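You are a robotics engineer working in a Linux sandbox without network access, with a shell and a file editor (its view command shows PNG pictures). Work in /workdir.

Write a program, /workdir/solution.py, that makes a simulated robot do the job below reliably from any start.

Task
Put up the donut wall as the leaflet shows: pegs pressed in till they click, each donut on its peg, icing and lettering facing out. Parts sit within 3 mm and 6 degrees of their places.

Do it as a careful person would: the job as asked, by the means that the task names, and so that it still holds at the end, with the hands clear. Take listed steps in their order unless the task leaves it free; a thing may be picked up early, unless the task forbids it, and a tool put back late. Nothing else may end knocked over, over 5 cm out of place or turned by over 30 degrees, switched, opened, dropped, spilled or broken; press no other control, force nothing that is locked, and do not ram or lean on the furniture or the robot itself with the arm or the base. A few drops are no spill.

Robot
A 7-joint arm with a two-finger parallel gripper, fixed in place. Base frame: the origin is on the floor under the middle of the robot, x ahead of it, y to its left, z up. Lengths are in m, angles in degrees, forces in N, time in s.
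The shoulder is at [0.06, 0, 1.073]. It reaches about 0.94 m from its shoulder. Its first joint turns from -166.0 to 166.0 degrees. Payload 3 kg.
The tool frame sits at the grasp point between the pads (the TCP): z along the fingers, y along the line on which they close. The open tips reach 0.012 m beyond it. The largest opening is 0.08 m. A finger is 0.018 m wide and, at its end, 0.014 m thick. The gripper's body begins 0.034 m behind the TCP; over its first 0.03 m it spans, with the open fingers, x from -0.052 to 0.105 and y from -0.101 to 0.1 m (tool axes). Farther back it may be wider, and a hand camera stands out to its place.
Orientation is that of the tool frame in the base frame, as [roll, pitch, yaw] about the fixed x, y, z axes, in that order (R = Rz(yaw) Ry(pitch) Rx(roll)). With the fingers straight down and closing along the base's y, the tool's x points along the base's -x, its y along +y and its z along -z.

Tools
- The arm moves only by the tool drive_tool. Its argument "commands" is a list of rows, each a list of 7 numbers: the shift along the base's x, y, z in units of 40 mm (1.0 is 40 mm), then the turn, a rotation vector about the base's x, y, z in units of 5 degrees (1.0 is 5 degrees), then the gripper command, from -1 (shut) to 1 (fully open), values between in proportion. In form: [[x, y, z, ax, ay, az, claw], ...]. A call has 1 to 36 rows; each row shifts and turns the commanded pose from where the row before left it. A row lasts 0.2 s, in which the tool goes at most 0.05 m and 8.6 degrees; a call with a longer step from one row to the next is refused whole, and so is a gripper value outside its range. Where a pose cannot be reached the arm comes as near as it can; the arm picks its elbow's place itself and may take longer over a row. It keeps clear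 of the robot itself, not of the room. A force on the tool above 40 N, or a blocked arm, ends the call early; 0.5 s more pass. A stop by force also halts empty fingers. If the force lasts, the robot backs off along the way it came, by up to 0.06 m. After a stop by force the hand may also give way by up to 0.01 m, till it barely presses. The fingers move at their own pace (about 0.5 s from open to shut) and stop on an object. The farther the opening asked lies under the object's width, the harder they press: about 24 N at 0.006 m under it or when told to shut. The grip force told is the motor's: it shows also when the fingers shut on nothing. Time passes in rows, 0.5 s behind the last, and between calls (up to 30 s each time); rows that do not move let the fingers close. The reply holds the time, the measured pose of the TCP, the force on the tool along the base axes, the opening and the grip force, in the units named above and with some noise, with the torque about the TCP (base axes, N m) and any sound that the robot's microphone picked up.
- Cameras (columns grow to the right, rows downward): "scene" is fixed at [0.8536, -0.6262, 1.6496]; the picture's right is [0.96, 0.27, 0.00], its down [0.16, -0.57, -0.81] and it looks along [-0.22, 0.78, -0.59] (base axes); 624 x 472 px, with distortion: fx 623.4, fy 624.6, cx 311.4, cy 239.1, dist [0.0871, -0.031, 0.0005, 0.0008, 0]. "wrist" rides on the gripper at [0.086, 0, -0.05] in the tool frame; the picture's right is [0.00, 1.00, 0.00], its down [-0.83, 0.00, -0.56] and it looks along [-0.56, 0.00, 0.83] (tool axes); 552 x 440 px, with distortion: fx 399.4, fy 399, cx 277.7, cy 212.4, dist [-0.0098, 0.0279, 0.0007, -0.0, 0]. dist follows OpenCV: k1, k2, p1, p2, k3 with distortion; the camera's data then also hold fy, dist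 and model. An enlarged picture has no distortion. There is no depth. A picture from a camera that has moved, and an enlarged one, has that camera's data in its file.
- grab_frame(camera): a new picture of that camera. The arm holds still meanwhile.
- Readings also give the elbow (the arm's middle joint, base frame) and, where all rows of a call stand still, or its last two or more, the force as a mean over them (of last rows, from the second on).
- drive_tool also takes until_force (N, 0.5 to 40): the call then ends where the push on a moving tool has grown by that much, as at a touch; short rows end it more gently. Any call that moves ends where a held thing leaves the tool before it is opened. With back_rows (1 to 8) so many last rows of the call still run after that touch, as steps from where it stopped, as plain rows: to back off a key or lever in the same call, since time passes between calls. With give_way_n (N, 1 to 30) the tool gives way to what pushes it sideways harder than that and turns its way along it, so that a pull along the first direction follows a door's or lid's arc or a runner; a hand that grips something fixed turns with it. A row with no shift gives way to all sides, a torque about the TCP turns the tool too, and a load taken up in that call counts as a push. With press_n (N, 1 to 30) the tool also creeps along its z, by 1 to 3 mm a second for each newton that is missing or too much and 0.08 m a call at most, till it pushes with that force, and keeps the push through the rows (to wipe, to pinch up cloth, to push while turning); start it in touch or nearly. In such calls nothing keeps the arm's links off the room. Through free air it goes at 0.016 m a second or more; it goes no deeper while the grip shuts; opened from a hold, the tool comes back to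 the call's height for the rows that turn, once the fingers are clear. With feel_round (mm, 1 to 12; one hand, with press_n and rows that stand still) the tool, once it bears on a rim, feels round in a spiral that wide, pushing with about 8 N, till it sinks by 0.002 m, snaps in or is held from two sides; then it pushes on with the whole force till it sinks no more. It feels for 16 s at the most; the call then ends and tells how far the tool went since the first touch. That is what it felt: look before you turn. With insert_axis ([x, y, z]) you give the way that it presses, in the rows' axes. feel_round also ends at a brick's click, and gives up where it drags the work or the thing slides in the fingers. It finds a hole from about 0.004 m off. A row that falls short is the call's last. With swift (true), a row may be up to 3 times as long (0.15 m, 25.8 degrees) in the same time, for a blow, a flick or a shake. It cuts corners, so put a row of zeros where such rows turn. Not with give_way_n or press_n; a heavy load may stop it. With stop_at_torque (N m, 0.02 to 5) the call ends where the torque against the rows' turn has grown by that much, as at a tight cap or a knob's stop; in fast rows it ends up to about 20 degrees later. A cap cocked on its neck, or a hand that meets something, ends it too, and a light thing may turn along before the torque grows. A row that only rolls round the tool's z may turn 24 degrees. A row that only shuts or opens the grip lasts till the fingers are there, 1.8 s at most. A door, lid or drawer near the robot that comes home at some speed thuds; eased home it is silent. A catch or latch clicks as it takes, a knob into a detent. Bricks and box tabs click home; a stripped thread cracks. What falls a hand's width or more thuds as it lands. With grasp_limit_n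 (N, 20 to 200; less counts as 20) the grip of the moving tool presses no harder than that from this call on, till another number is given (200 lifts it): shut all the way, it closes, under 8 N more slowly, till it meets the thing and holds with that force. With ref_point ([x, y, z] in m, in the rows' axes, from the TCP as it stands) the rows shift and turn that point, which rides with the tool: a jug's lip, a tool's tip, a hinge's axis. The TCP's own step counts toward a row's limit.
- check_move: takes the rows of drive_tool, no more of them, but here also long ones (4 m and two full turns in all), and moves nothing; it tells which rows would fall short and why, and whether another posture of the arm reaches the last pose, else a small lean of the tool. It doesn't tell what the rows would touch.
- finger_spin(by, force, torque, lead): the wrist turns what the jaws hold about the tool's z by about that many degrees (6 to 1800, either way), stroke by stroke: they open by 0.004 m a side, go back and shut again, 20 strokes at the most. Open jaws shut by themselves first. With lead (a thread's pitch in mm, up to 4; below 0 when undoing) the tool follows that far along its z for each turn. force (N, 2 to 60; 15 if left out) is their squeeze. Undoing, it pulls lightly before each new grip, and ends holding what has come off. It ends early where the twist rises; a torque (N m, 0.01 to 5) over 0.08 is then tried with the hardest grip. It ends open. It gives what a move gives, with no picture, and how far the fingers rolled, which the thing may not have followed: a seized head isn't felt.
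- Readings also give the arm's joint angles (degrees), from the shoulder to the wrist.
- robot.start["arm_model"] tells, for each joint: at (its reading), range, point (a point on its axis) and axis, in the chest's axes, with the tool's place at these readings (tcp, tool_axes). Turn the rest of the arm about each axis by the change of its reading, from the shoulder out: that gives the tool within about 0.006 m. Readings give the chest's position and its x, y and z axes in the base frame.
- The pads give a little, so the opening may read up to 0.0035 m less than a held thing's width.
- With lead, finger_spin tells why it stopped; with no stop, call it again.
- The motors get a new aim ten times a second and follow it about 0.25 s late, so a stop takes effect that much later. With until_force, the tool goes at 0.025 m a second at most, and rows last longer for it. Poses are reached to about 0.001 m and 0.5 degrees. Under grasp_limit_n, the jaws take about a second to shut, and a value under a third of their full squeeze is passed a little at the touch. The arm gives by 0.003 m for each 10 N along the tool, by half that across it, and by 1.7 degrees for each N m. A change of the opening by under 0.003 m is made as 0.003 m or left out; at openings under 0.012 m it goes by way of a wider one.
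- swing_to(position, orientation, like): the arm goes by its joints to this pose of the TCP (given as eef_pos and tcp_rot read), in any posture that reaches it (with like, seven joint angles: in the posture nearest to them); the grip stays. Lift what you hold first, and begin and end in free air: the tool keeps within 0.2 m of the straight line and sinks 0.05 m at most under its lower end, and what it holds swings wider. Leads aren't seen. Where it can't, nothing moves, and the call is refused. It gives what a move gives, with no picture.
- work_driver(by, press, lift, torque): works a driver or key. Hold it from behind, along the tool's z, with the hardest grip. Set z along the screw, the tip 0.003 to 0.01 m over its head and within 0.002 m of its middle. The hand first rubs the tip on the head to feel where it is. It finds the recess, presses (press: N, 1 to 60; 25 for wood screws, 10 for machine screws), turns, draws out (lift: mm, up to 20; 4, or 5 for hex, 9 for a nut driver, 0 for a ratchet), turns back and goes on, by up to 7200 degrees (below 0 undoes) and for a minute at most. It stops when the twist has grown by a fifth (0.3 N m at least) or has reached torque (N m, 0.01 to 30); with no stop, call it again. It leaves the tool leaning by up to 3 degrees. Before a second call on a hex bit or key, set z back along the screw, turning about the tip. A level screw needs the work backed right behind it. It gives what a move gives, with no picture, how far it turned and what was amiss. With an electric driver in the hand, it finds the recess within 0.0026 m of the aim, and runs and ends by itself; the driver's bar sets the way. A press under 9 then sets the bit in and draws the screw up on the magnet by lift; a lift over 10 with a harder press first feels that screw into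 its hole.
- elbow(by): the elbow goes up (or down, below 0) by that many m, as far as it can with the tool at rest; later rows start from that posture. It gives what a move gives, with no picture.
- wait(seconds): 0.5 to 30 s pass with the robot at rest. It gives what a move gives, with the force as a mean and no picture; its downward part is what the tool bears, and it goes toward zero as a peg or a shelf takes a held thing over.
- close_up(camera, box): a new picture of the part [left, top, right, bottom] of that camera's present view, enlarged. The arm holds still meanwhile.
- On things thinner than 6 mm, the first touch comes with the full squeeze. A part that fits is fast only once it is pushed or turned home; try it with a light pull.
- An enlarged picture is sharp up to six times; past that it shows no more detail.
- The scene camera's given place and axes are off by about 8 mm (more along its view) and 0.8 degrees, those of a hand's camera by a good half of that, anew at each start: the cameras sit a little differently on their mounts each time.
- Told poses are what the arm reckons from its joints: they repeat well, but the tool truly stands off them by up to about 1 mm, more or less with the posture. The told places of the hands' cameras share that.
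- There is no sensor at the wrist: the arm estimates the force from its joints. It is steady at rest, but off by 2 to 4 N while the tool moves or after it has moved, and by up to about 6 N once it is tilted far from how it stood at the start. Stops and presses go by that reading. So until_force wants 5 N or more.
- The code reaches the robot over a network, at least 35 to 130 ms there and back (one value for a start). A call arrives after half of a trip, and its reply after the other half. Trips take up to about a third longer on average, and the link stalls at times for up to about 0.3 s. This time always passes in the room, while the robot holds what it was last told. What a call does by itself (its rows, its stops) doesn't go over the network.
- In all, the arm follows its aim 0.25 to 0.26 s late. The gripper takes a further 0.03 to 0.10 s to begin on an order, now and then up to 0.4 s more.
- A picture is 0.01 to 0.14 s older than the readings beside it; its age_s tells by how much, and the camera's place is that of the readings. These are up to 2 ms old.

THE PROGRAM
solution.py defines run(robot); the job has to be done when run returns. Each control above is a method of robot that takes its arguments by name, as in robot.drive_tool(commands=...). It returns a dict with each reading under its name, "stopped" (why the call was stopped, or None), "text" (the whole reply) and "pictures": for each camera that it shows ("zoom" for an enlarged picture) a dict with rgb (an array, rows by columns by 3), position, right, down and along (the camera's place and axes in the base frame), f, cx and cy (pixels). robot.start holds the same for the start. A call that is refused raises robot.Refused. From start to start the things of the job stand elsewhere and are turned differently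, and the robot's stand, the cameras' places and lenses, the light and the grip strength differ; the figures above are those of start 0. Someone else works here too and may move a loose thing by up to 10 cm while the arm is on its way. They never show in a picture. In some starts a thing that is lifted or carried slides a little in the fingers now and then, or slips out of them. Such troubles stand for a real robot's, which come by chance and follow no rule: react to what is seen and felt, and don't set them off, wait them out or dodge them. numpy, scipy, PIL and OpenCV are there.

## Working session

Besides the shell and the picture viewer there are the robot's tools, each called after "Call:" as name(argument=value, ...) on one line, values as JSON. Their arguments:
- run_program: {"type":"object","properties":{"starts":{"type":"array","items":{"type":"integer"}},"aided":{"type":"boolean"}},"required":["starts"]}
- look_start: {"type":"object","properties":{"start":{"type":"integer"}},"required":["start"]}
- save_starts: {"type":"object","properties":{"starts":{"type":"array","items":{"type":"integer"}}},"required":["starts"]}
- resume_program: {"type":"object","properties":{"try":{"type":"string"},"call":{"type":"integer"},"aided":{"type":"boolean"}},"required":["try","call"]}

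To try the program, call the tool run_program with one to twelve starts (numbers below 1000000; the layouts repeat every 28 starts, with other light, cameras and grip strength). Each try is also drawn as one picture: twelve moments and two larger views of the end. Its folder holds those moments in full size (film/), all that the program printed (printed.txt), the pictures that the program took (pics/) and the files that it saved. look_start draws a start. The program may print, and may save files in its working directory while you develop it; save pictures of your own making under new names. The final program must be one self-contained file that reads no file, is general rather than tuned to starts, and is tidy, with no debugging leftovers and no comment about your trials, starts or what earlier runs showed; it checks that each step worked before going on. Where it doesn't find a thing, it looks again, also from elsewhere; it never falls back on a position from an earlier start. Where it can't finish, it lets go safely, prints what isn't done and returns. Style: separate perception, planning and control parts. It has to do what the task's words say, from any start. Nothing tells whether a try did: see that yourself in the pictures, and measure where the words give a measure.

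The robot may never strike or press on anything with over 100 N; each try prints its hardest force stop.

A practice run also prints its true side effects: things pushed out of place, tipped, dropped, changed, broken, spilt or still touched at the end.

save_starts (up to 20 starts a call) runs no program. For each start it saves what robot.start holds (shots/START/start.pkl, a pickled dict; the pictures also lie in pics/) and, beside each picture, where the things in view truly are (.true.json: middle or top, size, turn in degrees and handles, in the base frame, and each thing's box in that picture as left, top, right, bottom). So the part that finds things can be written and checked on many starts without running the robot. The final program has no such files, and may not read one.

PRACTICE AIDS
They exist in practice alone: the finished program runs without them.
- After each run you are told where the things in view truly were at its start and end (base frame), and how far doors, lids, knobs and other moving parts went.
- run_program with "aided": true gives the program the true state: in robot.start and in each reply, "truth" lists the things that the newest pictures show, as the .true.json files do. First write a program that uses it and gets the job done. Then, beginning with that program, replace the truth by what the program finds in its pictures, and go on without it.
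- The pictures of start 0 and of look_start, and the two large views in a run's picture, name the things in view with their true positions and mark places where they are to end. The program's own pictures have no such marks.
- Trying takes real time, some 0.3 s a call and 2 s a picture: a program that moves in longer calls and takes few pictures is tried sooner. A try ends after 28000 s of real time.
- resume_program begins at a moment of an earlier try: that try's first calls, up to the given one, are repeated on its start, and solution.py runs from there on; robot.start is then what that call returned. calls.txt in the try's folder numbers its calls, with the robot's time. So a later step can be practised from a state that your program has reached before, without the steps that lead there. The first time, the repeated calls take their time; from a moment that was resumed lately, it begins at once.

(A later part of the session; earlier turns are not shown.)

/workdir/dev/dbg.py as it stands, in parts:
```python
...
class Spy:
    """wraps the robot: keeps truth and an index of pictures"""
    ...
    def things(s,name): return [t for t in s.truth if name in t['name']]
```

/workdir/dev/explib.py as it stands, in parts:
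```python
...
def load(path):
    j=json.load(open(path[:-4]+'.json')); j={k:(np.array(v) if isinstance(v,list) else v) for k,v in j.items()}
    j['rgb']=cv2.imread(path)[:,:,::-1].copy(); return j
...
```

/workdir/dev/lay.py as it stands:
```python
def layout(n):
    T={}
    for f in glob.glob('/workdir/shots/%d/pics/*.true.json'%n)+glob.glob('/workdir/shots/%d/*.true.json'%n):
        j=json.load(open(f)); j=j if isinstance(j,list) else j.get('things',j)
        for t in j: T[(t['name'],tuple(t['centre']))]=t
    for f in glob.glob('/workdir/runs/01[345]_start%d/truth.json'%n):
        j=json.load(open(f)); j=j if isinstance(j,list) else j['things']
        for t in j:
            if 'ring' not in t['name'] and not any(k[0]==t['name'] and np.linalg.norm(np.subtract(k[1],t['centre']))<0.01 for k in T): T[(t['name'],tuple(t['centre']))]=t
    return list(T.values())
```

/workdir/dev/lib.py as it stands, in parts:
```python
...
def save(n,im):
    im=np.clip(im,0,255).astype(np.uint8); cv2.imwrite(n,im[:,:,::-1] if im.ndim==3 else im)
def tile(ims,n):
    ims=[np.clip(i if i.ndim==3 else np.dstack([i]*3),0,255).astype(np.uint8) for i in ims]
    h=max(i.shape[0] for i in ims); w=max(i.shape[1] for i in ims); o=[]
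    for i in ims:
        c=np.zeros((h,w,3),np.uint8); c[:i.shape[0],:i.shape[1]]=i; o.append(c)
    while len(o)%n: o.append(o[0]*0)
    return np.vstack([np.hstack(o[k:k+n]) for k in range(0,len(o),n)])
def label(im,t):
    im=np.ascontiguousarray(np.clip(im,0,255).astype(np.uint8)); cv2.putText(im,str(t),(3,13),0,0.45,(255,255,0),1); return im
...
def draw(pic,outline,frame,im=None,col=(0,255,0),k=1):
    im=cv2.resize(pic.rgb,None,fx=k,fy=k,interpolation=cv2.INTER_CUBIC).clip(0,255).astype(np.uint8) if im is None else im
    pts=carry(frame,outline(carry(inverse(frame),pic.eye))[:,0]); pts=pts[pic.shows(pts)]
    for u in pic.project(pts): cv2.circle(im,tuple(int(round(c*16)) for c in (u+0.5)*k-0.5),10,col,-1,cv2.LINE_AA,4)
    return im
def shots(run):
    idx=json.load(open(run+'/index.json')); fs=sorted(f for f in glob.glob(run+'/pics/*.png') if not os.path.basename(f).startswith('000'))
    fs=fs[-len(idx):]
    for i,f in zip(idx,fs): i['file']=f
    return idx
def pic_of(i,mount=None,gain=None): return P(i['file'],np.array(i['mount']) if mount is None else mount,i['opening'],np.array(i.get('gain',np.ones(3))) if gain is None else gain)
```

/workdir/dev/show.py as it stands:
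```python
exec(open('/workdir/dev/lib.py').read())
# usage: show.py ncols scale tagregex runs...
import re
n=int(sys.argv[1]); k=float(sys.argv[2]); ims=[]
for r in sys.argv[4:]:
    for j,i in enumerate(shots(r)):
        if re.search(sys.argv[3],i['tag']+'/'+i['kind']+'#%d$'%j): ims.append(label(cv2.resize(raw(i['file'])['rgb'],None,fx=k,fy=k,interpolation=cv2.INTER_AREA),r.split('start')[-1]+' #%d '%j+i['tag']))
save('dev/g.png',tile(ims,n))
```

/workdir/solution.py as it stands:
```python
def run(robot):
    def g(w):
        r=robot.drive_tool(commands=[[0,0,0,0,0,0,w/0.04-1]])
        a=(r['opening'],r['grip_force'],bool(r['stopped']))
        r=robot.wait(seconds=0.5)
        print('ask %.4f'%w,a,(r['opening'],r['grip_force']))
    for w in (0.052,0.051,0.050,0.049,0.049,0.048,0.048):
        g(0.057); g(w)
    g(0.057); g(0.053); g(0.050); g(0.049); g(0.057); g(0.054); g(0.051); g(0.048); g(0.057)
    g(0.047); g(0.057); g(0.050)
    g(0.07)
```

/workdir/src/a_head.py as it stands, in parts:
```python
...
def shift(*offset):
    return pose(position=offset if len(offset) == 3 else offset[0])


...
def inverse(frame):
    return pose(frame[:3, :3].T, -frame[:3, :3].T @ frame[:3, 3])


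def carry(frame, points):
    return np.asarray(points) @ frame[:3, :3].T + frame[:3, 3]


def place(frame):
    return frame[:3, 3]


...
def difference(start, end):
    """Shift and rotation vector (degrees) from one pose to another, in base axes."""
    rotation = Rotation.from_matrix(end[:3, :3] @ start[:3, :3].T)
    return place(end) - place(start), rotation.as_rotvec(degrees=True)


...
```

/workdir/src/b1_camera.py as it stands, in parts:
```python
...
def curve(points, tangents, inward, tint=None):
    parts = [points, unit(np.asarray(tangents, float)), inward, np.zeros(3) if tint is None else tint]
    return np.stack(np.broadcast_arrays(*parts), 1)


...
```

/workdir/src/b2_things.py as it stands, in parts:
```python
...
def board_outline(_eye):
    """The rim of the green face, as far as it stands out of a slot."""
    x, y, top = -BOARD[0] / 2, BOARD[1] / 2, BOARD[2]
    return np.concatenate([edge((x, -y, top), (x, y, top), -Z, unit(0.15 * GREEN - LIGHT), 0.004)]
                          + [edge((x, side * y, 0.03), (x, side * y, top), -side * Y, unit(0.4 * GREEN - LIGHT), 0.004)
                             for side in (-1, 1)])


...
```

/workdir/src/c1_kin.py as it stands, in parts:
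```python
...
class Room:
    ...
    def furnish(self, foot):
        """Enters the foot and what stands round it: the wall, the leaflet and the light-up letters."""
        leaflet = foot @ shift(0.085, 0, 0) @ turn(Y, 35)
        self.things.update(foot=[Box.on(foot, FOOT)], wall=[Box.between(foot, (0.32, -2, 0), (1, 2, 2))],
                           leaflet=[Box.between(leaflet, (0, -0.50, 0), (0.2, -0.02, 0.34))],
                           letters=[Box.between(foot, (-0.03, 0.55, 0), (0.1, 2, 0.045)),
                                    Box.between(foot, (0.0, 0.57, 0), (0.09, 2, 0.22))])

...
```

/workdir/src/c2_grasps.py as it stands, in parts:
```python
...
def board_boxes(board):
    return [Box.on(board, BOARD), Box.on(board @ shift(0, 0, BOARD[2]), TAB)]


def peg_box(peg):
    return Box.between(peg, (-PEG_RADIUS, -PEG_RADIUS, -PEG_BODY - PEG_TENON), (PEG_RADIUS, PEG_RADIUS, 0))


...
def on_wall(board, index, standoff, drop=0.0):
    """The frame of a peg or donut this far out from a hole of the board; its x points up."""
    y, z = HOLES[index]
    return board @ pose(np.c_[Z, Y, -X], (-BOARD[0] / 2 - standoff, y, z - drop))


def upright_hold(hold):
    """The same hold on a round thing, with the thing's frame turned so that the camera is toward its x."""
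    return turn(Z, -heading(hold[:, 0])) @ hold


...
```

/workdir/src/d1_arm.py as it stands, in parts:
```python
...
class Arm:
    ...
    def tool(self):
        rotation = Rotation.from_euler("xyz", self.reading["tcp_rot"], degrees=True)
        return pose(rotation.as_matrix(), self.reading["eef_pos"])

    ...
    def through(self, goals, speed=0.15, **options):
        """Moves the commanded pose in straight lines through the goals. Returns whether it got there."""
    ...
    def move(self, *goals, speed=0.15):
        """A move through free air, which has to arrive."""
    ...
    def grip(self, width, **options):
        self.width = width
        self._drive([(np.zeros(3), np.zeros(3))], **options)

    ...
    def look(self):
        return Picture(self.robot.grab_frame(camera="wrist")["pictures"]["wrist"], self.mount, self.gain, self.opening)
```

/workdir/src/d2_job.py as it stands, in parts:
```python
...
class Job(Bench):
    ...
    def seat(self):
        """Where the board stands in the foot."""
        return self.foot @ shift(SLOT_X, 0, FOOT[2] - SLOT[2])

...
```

```bash
cd /workdir && python - <<'E'
exec(open('/workdir/dev/lib.py').read())
I=shots('runs/016_start12')
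for j,i in enumerate(I):
    if 43<=j<=70: print(j,i['tag'])
print([t for t in I[45]['truth'] if 'donut' in t['name']][:2])
E
cat dev/t20.py; python dev/show.py 4 0.8 '#(45|46|47|48|49|50|51|55|59|60|62|63)\b' runs/016_start12
```

```text
43 check_wall>view
44 hang_donut>find_a_donut>survey>view
45 hang_donut>find_a_donut>close_views>view
46 hang_donut>find_a_donut>close_views>view
47 hang_donut>take_donut
48 hang_donut>take_donut
49 hang_donut
50 hang_donut
51 hang_donut
52 hang_donut>find_a_donut>close_views>view
53 hang_donut>find_a_donut>close_views>view
54 hang_donut>take_donut
55 hang_donut>take_donut
56 hang_donut
57 hang_donut
58 hang_donut
59 hang_donut>find_a_donut>close_views>view
60 hang_donut>find_a_donut>close_views>view
61 hang_donut>take_donut
62 hang_donut>take_donut
63 hang_donut
64 hang_donut
65 hang_donut
66 hang_donut>find_a_donut>close_views>view
67 hang_donut>find_a_donut>close_views>view
68 hang_donut>free_spot>survey>view
69 hang_donut>take_donut
70 hang_donut>take_donut
[{'name': 'donut sign', 'centre': [0.414, 0.463, 0.969], 'size': [0.13, 0.02, 0.042], 'yaw': -45.0, 'tilt': 0, 'foot_top_z': [0.948, 0.99]}, {'name': 'pink ring donut', 'centre': [0.494, 0.098, 0.756], 'size': [0.054, 0.054, 0.021], 'yaw': -144.0, 'tilt': 17, 'foot_top_z': [0.738, 0.775]}]
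exec(open('/workdir/dev/lib.py').read()); exec(open('/workdir/dev/lay.py').read())
for n in range(28):
    L=layout(n); g=lambda s:[t for t in L if s in t['name']]
    f=g('marble'); s=g('sign'); b=g('peg board')
    if not f: print(n,'no foot',len(L)); continue
    F=standing(*f[0]['centre'][:2],f[0]['yaw']+90); F=F if F[:2,0]@F[:2,3]>0 else F@turn(Z,180)
    def d(t):
        if not t: return '-'
        t=t[0]; c=np.array(t['centre']); l=carry(inverse(F),c)
        return 'f%5.2f l%5.2f r%.2f yaw-rad%4.0f'%(l[0],l[1],np.linalg.norm((c-SHOULDER)[:2]),(t['yaw']-heading(c-SHOULDER)+90)%180-90)
    print('%2d'%n,'foot r%.2f'%np.linalg.norm((place(F)-SHOULDER)[:2]),'| B',d(b),'| S',d(s),'| far donuts',sorted(round(float(np.linalg.norm((t['centre']-SHOULDER)[:2])),2) for t in g('ring'))[-2:])
```

View /workdir/dev/g.png

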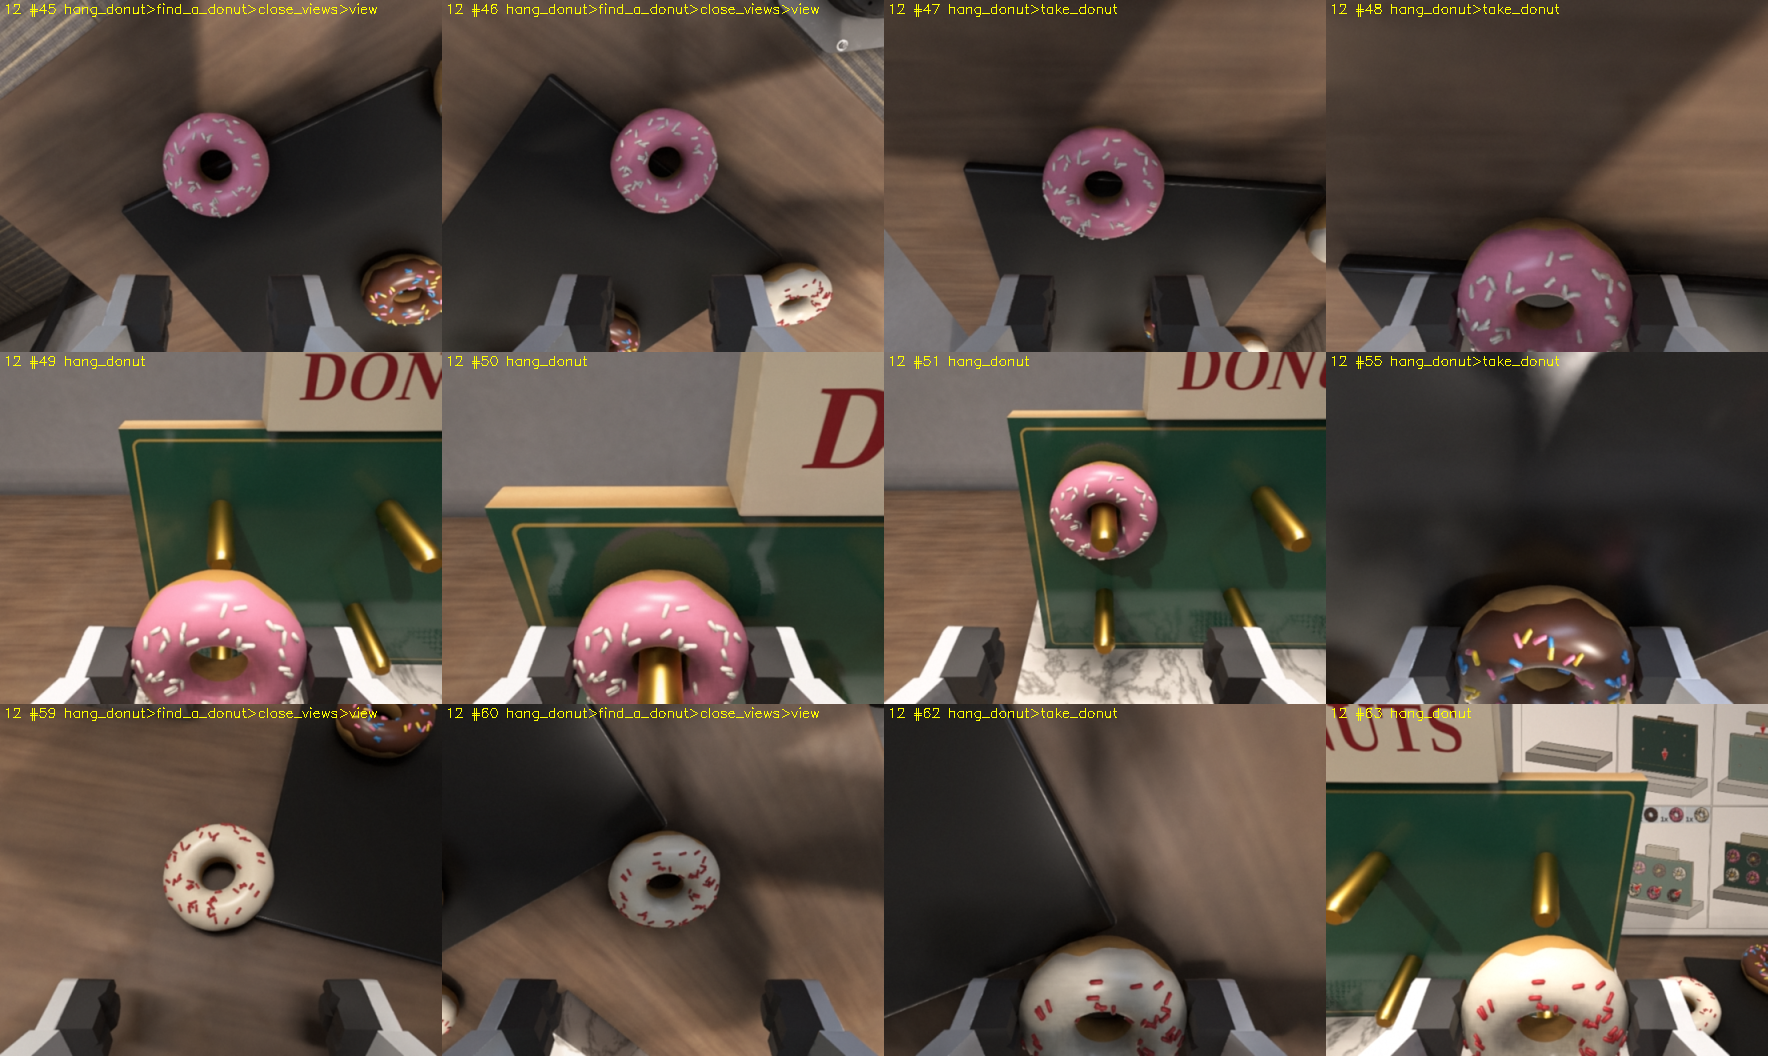

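```bash
cd /workdir && ls start0 start0/pics pics | head -40; cat start0/pics/000_scene.json | head -c 1500; echo; python - <<'E'
import cv2
im=cv2.imread('/workdir/runs/016_start12/film.png'); print(im.shape)
E
```

```text
pics:

start0:
pics

start0/pics:
000_scene.json
000_scene.png
000_wrist.json
000_wrist.png
{"position": [0.8536, -0.6262, 1.6496], "right": [0.9634, 0.2681, 0.0], "down": [0.1583, -0.5691, -0.8069], "along": [-0.2163, 0.7773, -0.5907], "f": 623.4, "cx": 311.4, "cy": 239.1, "fy": 624.6, "dist": [0.0871, -0.031, 0.0005, 0.0008, 0], "model": "radial", "age_s": 0.046}
(1000, 1280, 3)
```

View /workdir/runs/016_start12/film.png

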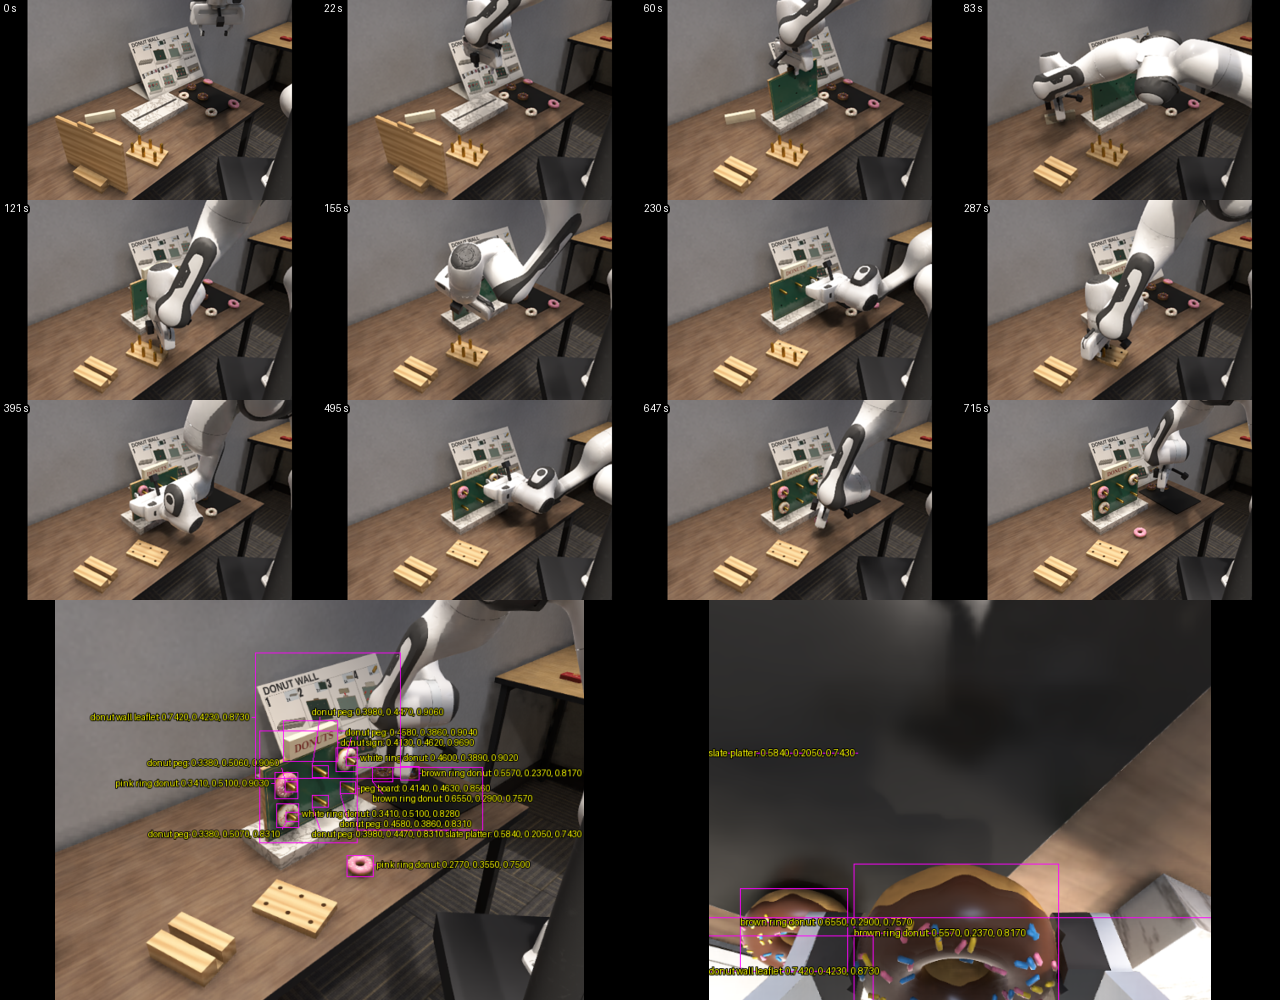

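```bash
cd /workdir && grep -l -i 'leaflet' dev/*.py; grep -n -i 'standoff\|0\.0165\|16\.5' dev/*.py | head; ls runs/002_start1 runs/002_start1/pics runs/004_start16/pics | head -60
```

```text
dev/e9.py
dev/g1.py
dev/t5.py
dev/t21.py:6:room.things['hung']=[peg_box(on_wall(seat,i,PEG_BODY)) for i in range(6)]+[b for i in range(5) for b in donut_boxes(on_wall(seat,i,DONUT_STANDOFF))]
dev/t21.py:10:    before,home=(on_wall(seat,idx,o,0.001)@hold for o in (0.085,DONUT_STANDOFF))
runs/002_start1:
pics

runs/002_start1/pics:
000_scene.json
000_scene.png
000_wrist.json
000_wrist.png

runs/004_start16/pics:
000_scene.json
000_scene.png
000_wrist.json
000_wrist.png
001_zoom.json
001_zoom.png
002_zoom.json
002_zoom.png
003_zoom.json
003_zoom.png
004_zoom.json
004_zoom.png
005_zoom.json
005_zoom.png
006_zoom.json
006_zoom.png
007_zoom.json
007_zoom.png
008_zoom.json
008_zoom.png
```

View /workdir/start0/pics/000_scene.png

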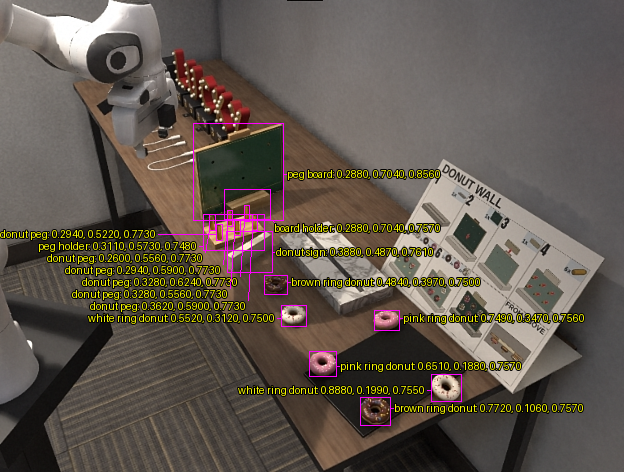

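```bash
cd /workdir && python - <<'E'
exec(open('/workdir/dev/lib.py').read())
fs=sorted(glob.glob('runs/00[4-9]_start16/pics/*zoom.png'))
print(len(fs))
save('dev/g.png',tile([label(cv2.resize(cv2.imread(f)[:,:,::-1],(440,340),interpolation=cv2.INTER_AREA),f[5:]) for f in fs[:16]],4))
E
```

```text
33
```

View /workdir/dev/g.png

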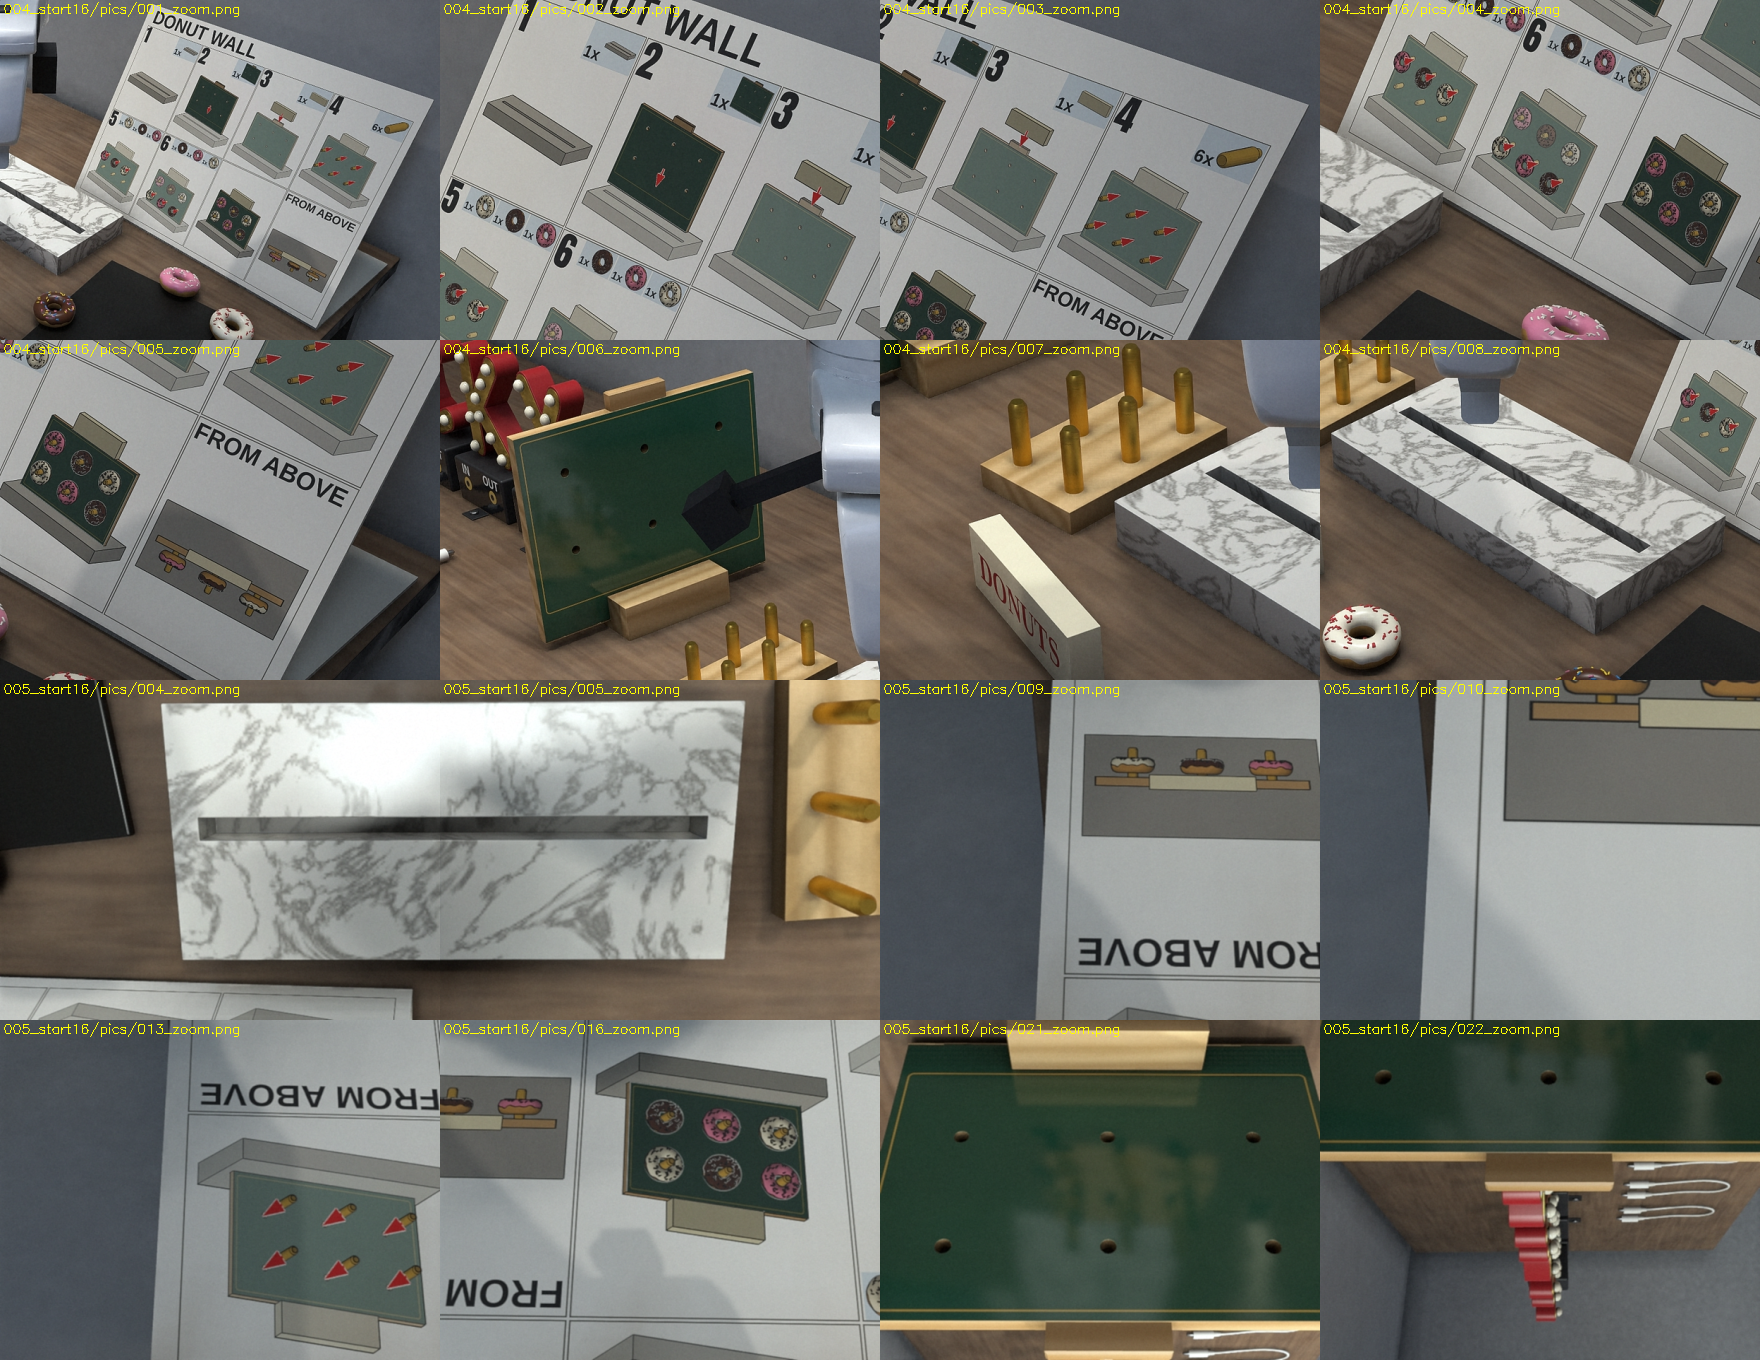

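```bash
cd /workdir && python - <<'E'
exec(open('/workdir/dev/lib.py').read())
im=cv2.imread('runs/005_start16/pics/009_zoom.png')[:,:,::-1]; print(im.shape)
k=im.shape[1]/440; kk=im.shape[0]/340
c=im[int(45*kk):int(165*kk),int(190*k):]
save('dev/g.png',cv2.resize(c,None,fx=5,fy=5,interpolation=cv2.INTER_CUBIC)); print(c.shape)
E
```

```text
(443, 552, 3)
(156, 314, 3)
```

View /workdir/dev/g.png

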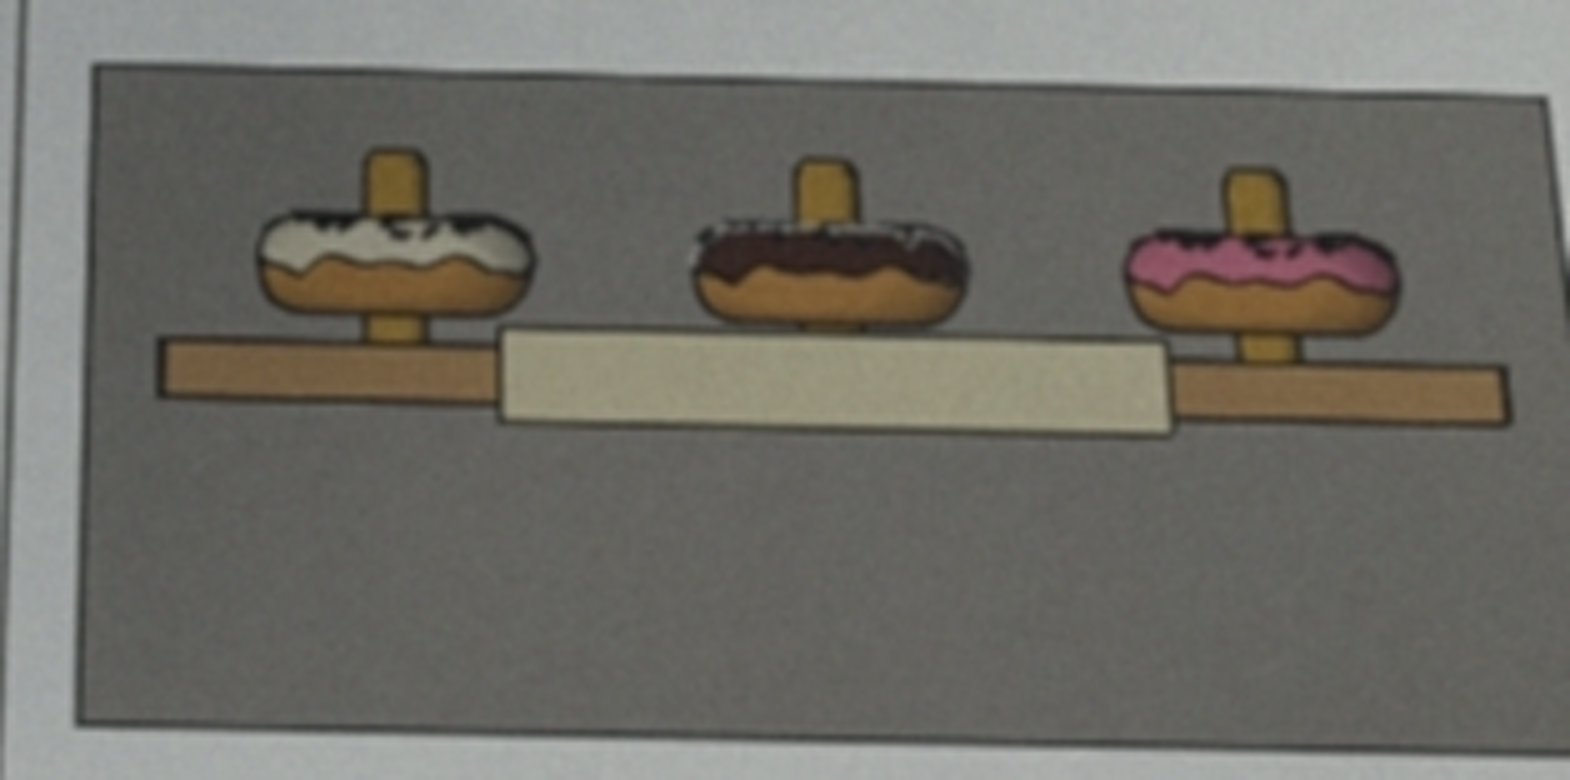

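```bash
cd /workdir && cat > dev/t22.py <<'E'
exec(open('/workdir/dev/lib.py').read())
r='runs/016_start12'; I=shots(r)
foot=np.array(json.load(open(r+'/state.json'))['foot']); seat=foot@shift(SLOT_X,0,FOOT[2]-SLOT[2])
h=place(on_wall(seat,2,0.0165))
print([(j,t['centre'],t['tilt']) for j,i in enumerate(I) for t in i['truth'] if 'donut peg' in t['name'] and np.linalg.norm(t['centre']-h)<0.01][::3])
def holes(idx):
    a=np.linspace(0,2*np.pi,16,endpoint=False); out=np.c_[0*a,np.cos(a),np.sin(a)]
    return np.concatenate([curve([-BOARD[0]/2,*HOLES[k]]+HOLE_RADIUS*out,np.cross(X,out),-out,WARM) for k in idx])
order=[0,1,2,5,4,3]; ims=[]
for n,j in enumerate((21,25,29,33,37,41)):
    p=pic_of(I[j]); k=order[n]; tool=p.tool
    guess=tool@inverse(upright_hold(PEG_HOLDS[0][1]))
    p.screens=[Box.on(foot,FOOT),Box(peg_box(guess).frame,(0.016,0.016,0.06))]
    ol=lambda eye:np.concatenate([board_outline(eye),holes(order[n:])])
    B,s,_=fit([p],ol,seat,[0.002,0.002,0.002,0.3,1.5,0.4],0.005)
    im=draw(p,ol,B,k=2); p.screens=[]; p.fingers=[]
    G,s2,_=fit([p],peg_outline,guess,[0.002,0.0005,0.002,0.3,2,0],0.004)
    im=draw(p,peg_outline,G,im,k=2); ims.append(im[150:,150:950])
    hole=place(on_wall(B,k,0)); tip=carry(G,-Z*0.051)
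    tb=[t for t in I[j]['truth'] if 'peg board' in t['name']][0]; tp=min([t for t in I[j]['truth'] if 'donut peg' in t['name']],key=lambda t:np.linalg.norm(t['centre']-place(tool)))
    T=inverse(tool); th=np.array(tb['centre'])+seat[:3,:3]@[-0.006,HOLES[k][0],HOLES[k][1]-0.108]
    print(k,'B %.2f'%s,(place(inverse(seat)@B)*1000).round(1),difference(np.eye(4),inverse(seat)@B)[1].round(1),'hole in tool',(carry(T,hole)*1000).round(1),'true',(carry(T,th)*1000).round(1),'| peg %.2f'%s2,(carry(T@G,-Z*0.0255)*1000).round(1),(T@G)[0,2].round(3),'true',(carry(T,tp['centre'])*1000).round(1),tp['tilt'])
save('dev/g.png',tile([cv2.resize(i,None,fx=0.72,fy=0.72,interpolation=cv2.INTER_AREA) for i in ims],3))
E
python dev/t22.py
```

```text
[(30, [0.458, 0.387, 0.905], 93), (33, [0.458, 0.387, 0.905], 93), (36, [0.458, 0.387, 0.905], 92), (39, [0.458, 0.387, 0.905], 92), (42, [0.458, 0.387, 0.905], 92), (45, [0.458, 0.387, 0.905], 92), (48, [0.458, 0.387, 0.905], 92), (51, [0.458, 0.387, 0.905], 92), (54, [0.458, 0.387, 0.905], 92), (57, [0.458, 0.387, 0.905], 92), (60, [0.458, 0.387, 0.905], 92), (63, [0.458, 0.387, 0.905], 92), (66, [0.458, 0.386, 0.904], 94), (69, [0.458, 0.386, 0.904], 94), (72, [0.458, 0.386, 0.904], 94), (75, [0.458, 0.386, 0.904], 94), (78, [0.458, 0.386, 0.904], 94), (81, [0.458, 0.386, 0.904], 94), (84, [0.458, 0.386, 0.904], 94), (87, [0.458, 0.386, 0.904], 94), (90, [0.458, 0.386, 0.904], 94), (93, [0.458, 0.386, 0.904], 94)]
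0 B 0.75 [ 1.1 -1.3 -1.8] [ 0.1 -0.4  0.1] hole in tool [-2.   1.7 87.5] true [-0.4  1.  85.8] | peg 1.00 [-4.5  0.7 21.6] -0.054 true [ 2.  -0.4 17.2] 88
1 B 0.70 [ 0.3 -1.4 -1.4] [ 0.1 -0.3  0.1] hole in tool [-2.3  1.2 87.7] true [-0.9  0.6 86.4] | peg 0.98 [-4.2  0.6 21.7] -0.055 true [ 1.8 -0.6 17.3] 88
2 B 0.76 [ 2.1 -3.2 -2. ] [-0.5 -1.4  0.9] hole in tool [-1.3  2.6 87.3] true [ 0.2  1.5 85.9] | peg 0.98 [-4.7  0.5 21.5] -0.044 true [ 1.4 -0.8 17.7] 88
5 B 0.95 [-1.4 -2.  -0.5] [0.2 0.5 0.4] hole in tool [-0.6  2.3 90.7] true [ 0.1  1.  89. ] | peg 0.89 [-4.   0.6 21.9] -0.067 true [ 1.7 -0.7 17.2] 88
4 B 0.88 [-0.  -1.1 -0.3] [ 0.1 -0.6  0.1] hole in tool [ 0.1  1.3 89.8] true [ 0.3  0.3 88. ] | peg 0.87 [-3.7  0.5 22. ] -0.056 true [ 1.8 -0.5 16.8] 88
3 B 0.94 [ 0.  -1.5 -1.6] [ 0.1 -0.   0.1] hole in tool [-1.   2.1 90. ] true [ 0.3  0.7 87.4] | peg 0.91 [-2.8  0.6 21. ] -0.041 true [ 2.9 -0.6 16.8] 88
```

View /workdir/dev/g.png

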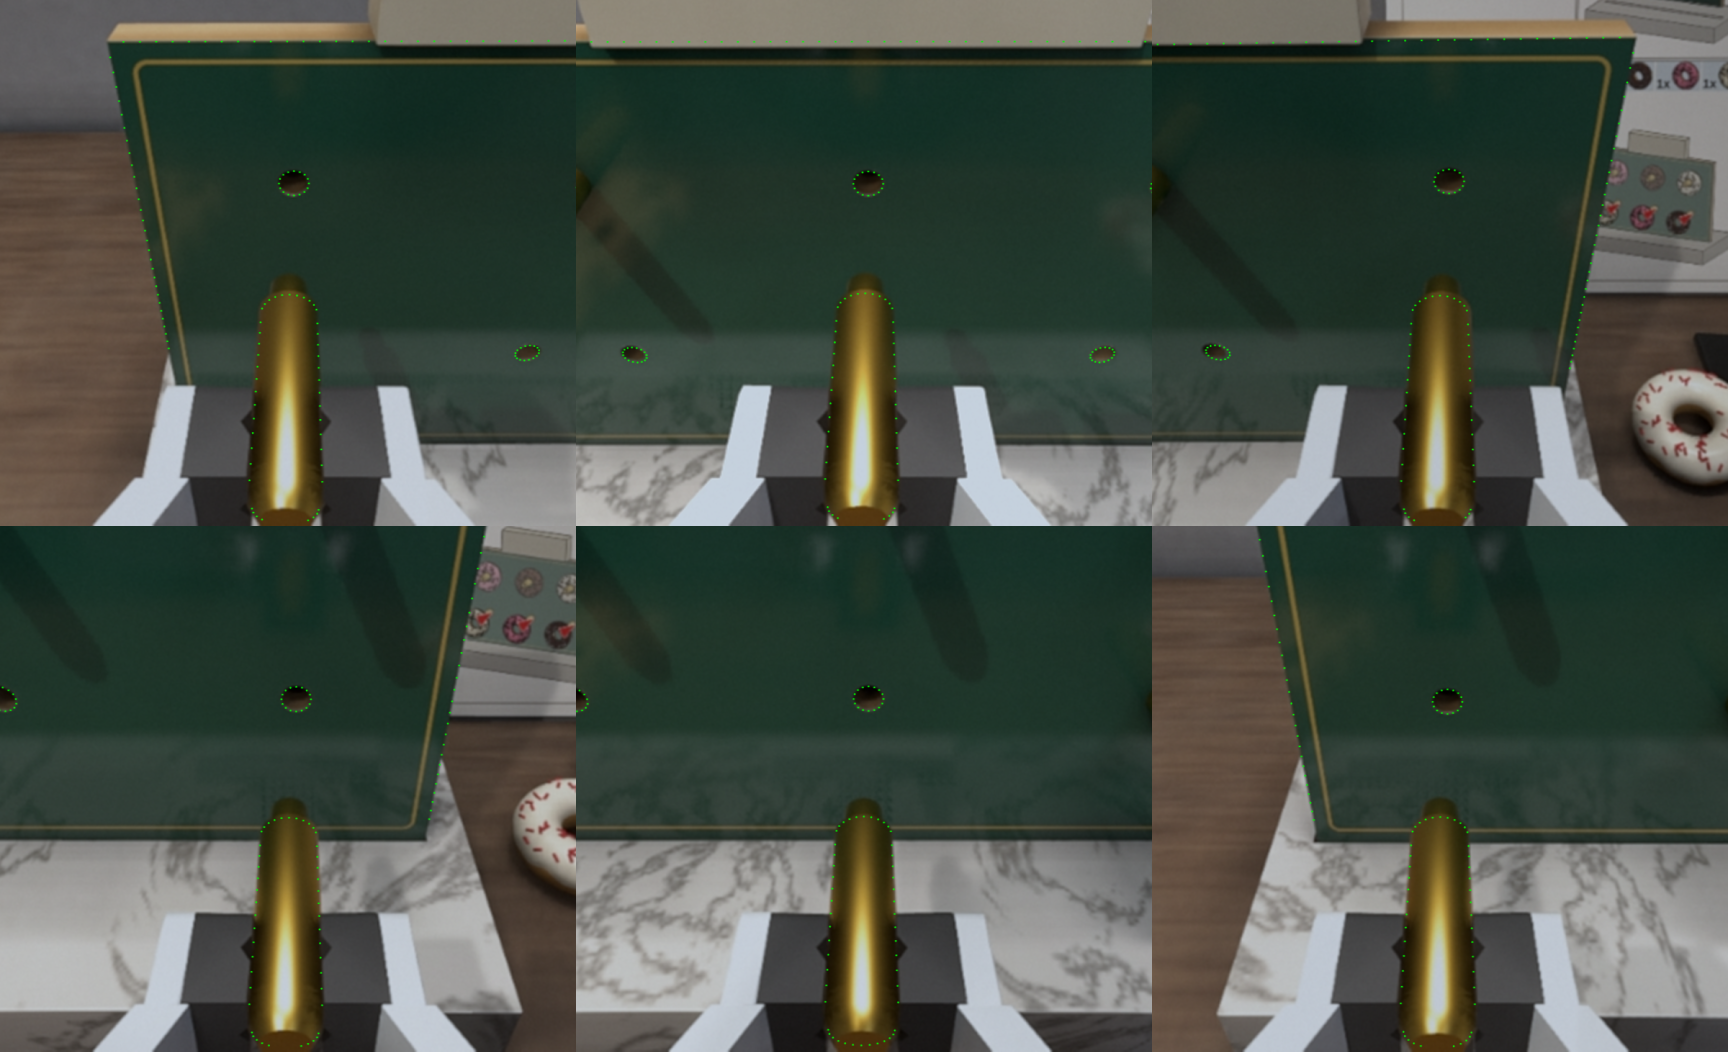

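```bash
cd /workdir && cat > dev/x1.py <<'E'
def run(robot):
    robot=Spy(robot); job=Job(robot); robot.arm=arm=job.arm
    np.set_printoptions(precision=4,suppress=True)
    foot=np.array(FOOT_); job.foot=foot; job.room.furnish(foot); job.room.things['unseen']=[]; job.room.things['board']=board_boxes(job.seat)
    arm.width=0.03; hold=upright_hold(PEG_HOLDS[0][1]); seat=job.seat; ax=seat[:3,0]
    def tell(t):
        arm.look(); print(t,[(p['centre'],p['tilt']) for p in robot.things('donut peg') if p['centre'][2]>0.85],[(p['centre'],p['tilt']) for p in robot.things('peg board')],arm.force,arm.clicked,arm.tool[:3,3]); arm.clicked=False
    tell('start')
    for k in (2,1):
        home=on_wall(seat,k,PEG_BODY,0.002)@hold
        arm.move(home@shift(0,0,-0.05)); arm.grip(0); tell('before push')
        arm.move(home@shift(0,0,-0.026)); arm.through([home@shift(0,0,-0.012)],0.02,until_force=9); tell('pushed')
        arm.move(home@shift(0,0,-0.05)); tell('after push')
        arm.grip(0.03); arm.move(home); arm.grip(0); tell('gripped')
        arm.move(shift(0,0,-0.003)@home); tell('down 3'); arm.grip(0.03); tell('released')
        arm.move(home); arm.grip(0); arm.move(shift(0,0,0.003)@home); tell('up 3'); arm.grip(0.03); tell('released')
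        arm.move(home); arm.grip(0); arm.through([home@shift(0,0,-0.004)],0.01,until_force=5); tell('pulled'); arm.grip(0.03)
        arm.move(home@shift(0,0,-0.07)); tell('released')
E
python - <<'E'
import json,glob
src=''.join(open(f).read() for f in sorted(glob.glob('/workdir/src/*.py')))+open('/workdir/dev/dbg.py').read()
open('/workdir/solution.py','w').write(src+'\nFOOT_=%r\n'%json.load(open('/workdir/runs/016_start12/state.json'))['foot']+open('/workdir/dev/x1.py').read())
E
```

```text
(no output)
```

Call:
resume_program(try="016_start12", call=148, aided=true)

```text
start 12: the program ran to its end; ended at 282 s after 59 calls; force stops 0; side effects: none; picture: runs/018_start12/film.png
truly, at the start (base frame, m): peg board middle [0.045, 0.64, 0.856], turned 63.0 degrees; donut sign middle [0.358, 0.709, 0.761], turned 112.0 degrees; pink ring donut middle [0.494, 0.098, 0.756], turned -144.0 degrees; brown ring donut middle [0.556, 0.237, 0.757], turned -49.0 degrees; white ring donut middle [0.564, 0.333, 0.754], turned 54.0 degrees; white ring donut middle [0.423, 0.211, 0.754], turned 71.0 degrees; pink ring donut middle [0.719, 0.194, 0.756], turned 42.0 degrees; brown ring donut middle [0.655, 0.29, 0.757], turned -156.0 degrees; donut peg middle [0.111, 0.446, 0.773], turned -26.0 degrees; donut peg middle [0.132, 0.489, 0.773], turned -26.0 degrees; donut peg middle [0.153, 0.533, 0.773], turned -26.0 degrees; donut peg middle [0.155, 0.425, 0.773], turned -26.0 degrees; donut peg middle [0.176, 0.468, 0.773], turned -26.0 degrees; donut peg middle [0.197, 0.512, 0.773], turned -26.0 degrees; slate platter middle [0.584, 0.205, 0.743], turned -49.0 degrees; marble foot middle [0.417, 0.467, 0.756], turned -45.0 degrees
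truly, at the end (base frame, m): peg board middle [0.413, 0.462, 0.856], turned -45.0 degrees; donut sign middle [0.41, 0.46, 0.969], turned -45.0 degrees; white ring donut middle [0.564, 0.333, 0.754], turned 54.0 degrees; pink ring donut middle [0.719, 0.194, 0.756], turned 42.0 degrees; brown ring donut middle [0.655, 0.29, 0.757], turned -156.0 degrees; donut peg middle [0.112, 0.446, 0.773], turned -26.0 degrees; donut peg middle [0.132, 0.489, 0.773], turned -26.0 degrees; donut peg middle [0.153, 0.533, 0.773], turned -26.0 degrees; donut peg middle [0.336, 0.505, 0.905], turned 138.0 degrees; donut peg middle [0.395, 0.445, 0.905], turned 138.0 degrees; donut peg middle [0.456, 0.385, 0.905], turned -175.0 degrees; marble foot middle [0.417, 0.467, 0.756], turned -45.0 degrees; peg holder middle [0.154, 0.479, 0.748], turned -26.0 degrees; slate platter middle [0.584, 0.205, 0.743], turned -49.0 degrees; donut wall leaflet middle [0.742, 0.423, 0.873], turned -45.0 degrees; board holder middle [0.046, 0.639, 0.757], turned -27.0 degrees
 90), ([0.458, 0.387, 0.905], 93)] [([0.414, 0.464, 0.856], 90)] [3.68 2.01 1.42] False [0.4485 0.3768 0.9032]
up 3 [([0.337, 0.508, 0.906], 91), ([0.397, 0.448, 0.907], 91), ([0.457, 0.388, 0.907], 93)] [([0.414, 0.464, 0.858], 90)] [ 1.8  2.1 -1.2] False [0.4477 0.3768 0.9058]
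released [([0.339, 0.507, 0.906], 91), ([0.399, 0.447, 0.906], 91), ([0.459, 0.387, 0.905], 93)] [([0.415, 0.463, 0.856], 90)] [3.99 2.67 1.55] False [0.4483 0.3768 0.9056]
pulled [([0.335, 0.505, 0.905], 92), ([0.395, 0.446, 0.905], 92), ([0.455, 0.385, 0.905], 93)] [([0.412, 0.462, 0.856], 92)] [6.4 0.2 1.5] False [0.4453 0.374  0.9034]
released [([0.335, 0.505, 0.905], 92), ([0.395, 0.446, 0.905], 92), ([0.455, 0.385, 0.905], 93)] [([0.412, 0.462, 0.856], 92)] [3.5 1.2 1.6] False [0.3989 0.3272 0.9037]
before push [([0.335, 0.505, 0.905], 92), ([0.395, 0.446, 0.905], 92), ([0.455, 0.385, 0.905], 93)] [([0.412, 0.462, 0.856], 92)] [4.53 1.32 1.61] False [0.3529 0.4016 0.9035]
pushed [([0.341, 0.511, 0.906], 89), ([0.401, 0.451, 0.906], 90), ([0.461, 0.391, 0.906], 90)] [([0.416, 0.466, 0.856], 88)] [3.5 0.3 1.9] False [0.3747 0.4245 0.904 ]
after push [([0.338, 0.508, 0.906], 91), ([0.397, 0.448, 0.905], 92), ([0.458, 0.388, 0.906], 91)] [([0.414, 0.464, 0.856], 90)] [3.1 2.9 1.6] False [0.3525 0.4014 0.9037]
gripped [([0.338, 0.508, 0.906], 91), ([0.398, 0.448, 0.905], 92), ([0.458, 0.387, 0.906], 91)] [([0.414, 0.464, 0.856], 90)] [3.28 1.87 3.48] False [0.3885 0.4369 0.9041]
down 3 [([0.338, 0.508, 0.906], 91), ([0.398, 0.448, 0.905], 93), ([0.458, 0.387, 0.906], 91)] [([0.414, 0.464, 0.856], 90)] [3.2 1.9 9.2] False [0.3886 0.4368 0.9029]
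released [([0.338, 0.508, 0.906], 91), ([0.398, 0.448, 0.905], 94), ([0.458, 0.387, 0.906], 91)] [([0.414, 0.464, 0.856], 90)] [3.34 2.57 2.03] False [0.3886 0.4368 0.9027]
up 3 [([0.338, 0.508, 0.907], 91), ([0.398, 0.447, 0.906], 93), ([0.458, 0.387, 0.907], 91)] [([0.414, 0.464, 0.858], 90)] [ 4.6  1.6 -1.9] False [0.3885 0.4368 0.9056]
released [([0.338, 0.508, 0.906], 91), ([0.398, 0.447, 0.905], 93), ([0.458, 0.387, 0.905], 92)] [([0.414, 0.464, 0.856], 90)] [5.79 2.8  1.16] False [0.3885 0.4369 0.906 ]
pulled [([0.336, 0.505, 0.905], 93), ([0.395, 0.445, 0.905], 93), ([0.456, 0.385, 0.905], 93)] [([0.413, 0.462, 0.856], 92)] [2.7 2.6 2.5] False [0.386  0.4345 0.9041]
released [([0.336, 0.505, 0.905], 93), ([0.395, 0.445, 0.905], 93), ([0.456, 0.385, 0.905], 93)] [([0.413, 0.462, 0.856], 92)] [5.3 2.6 1.1] False [0.3385 0.3869 0.9037]
```

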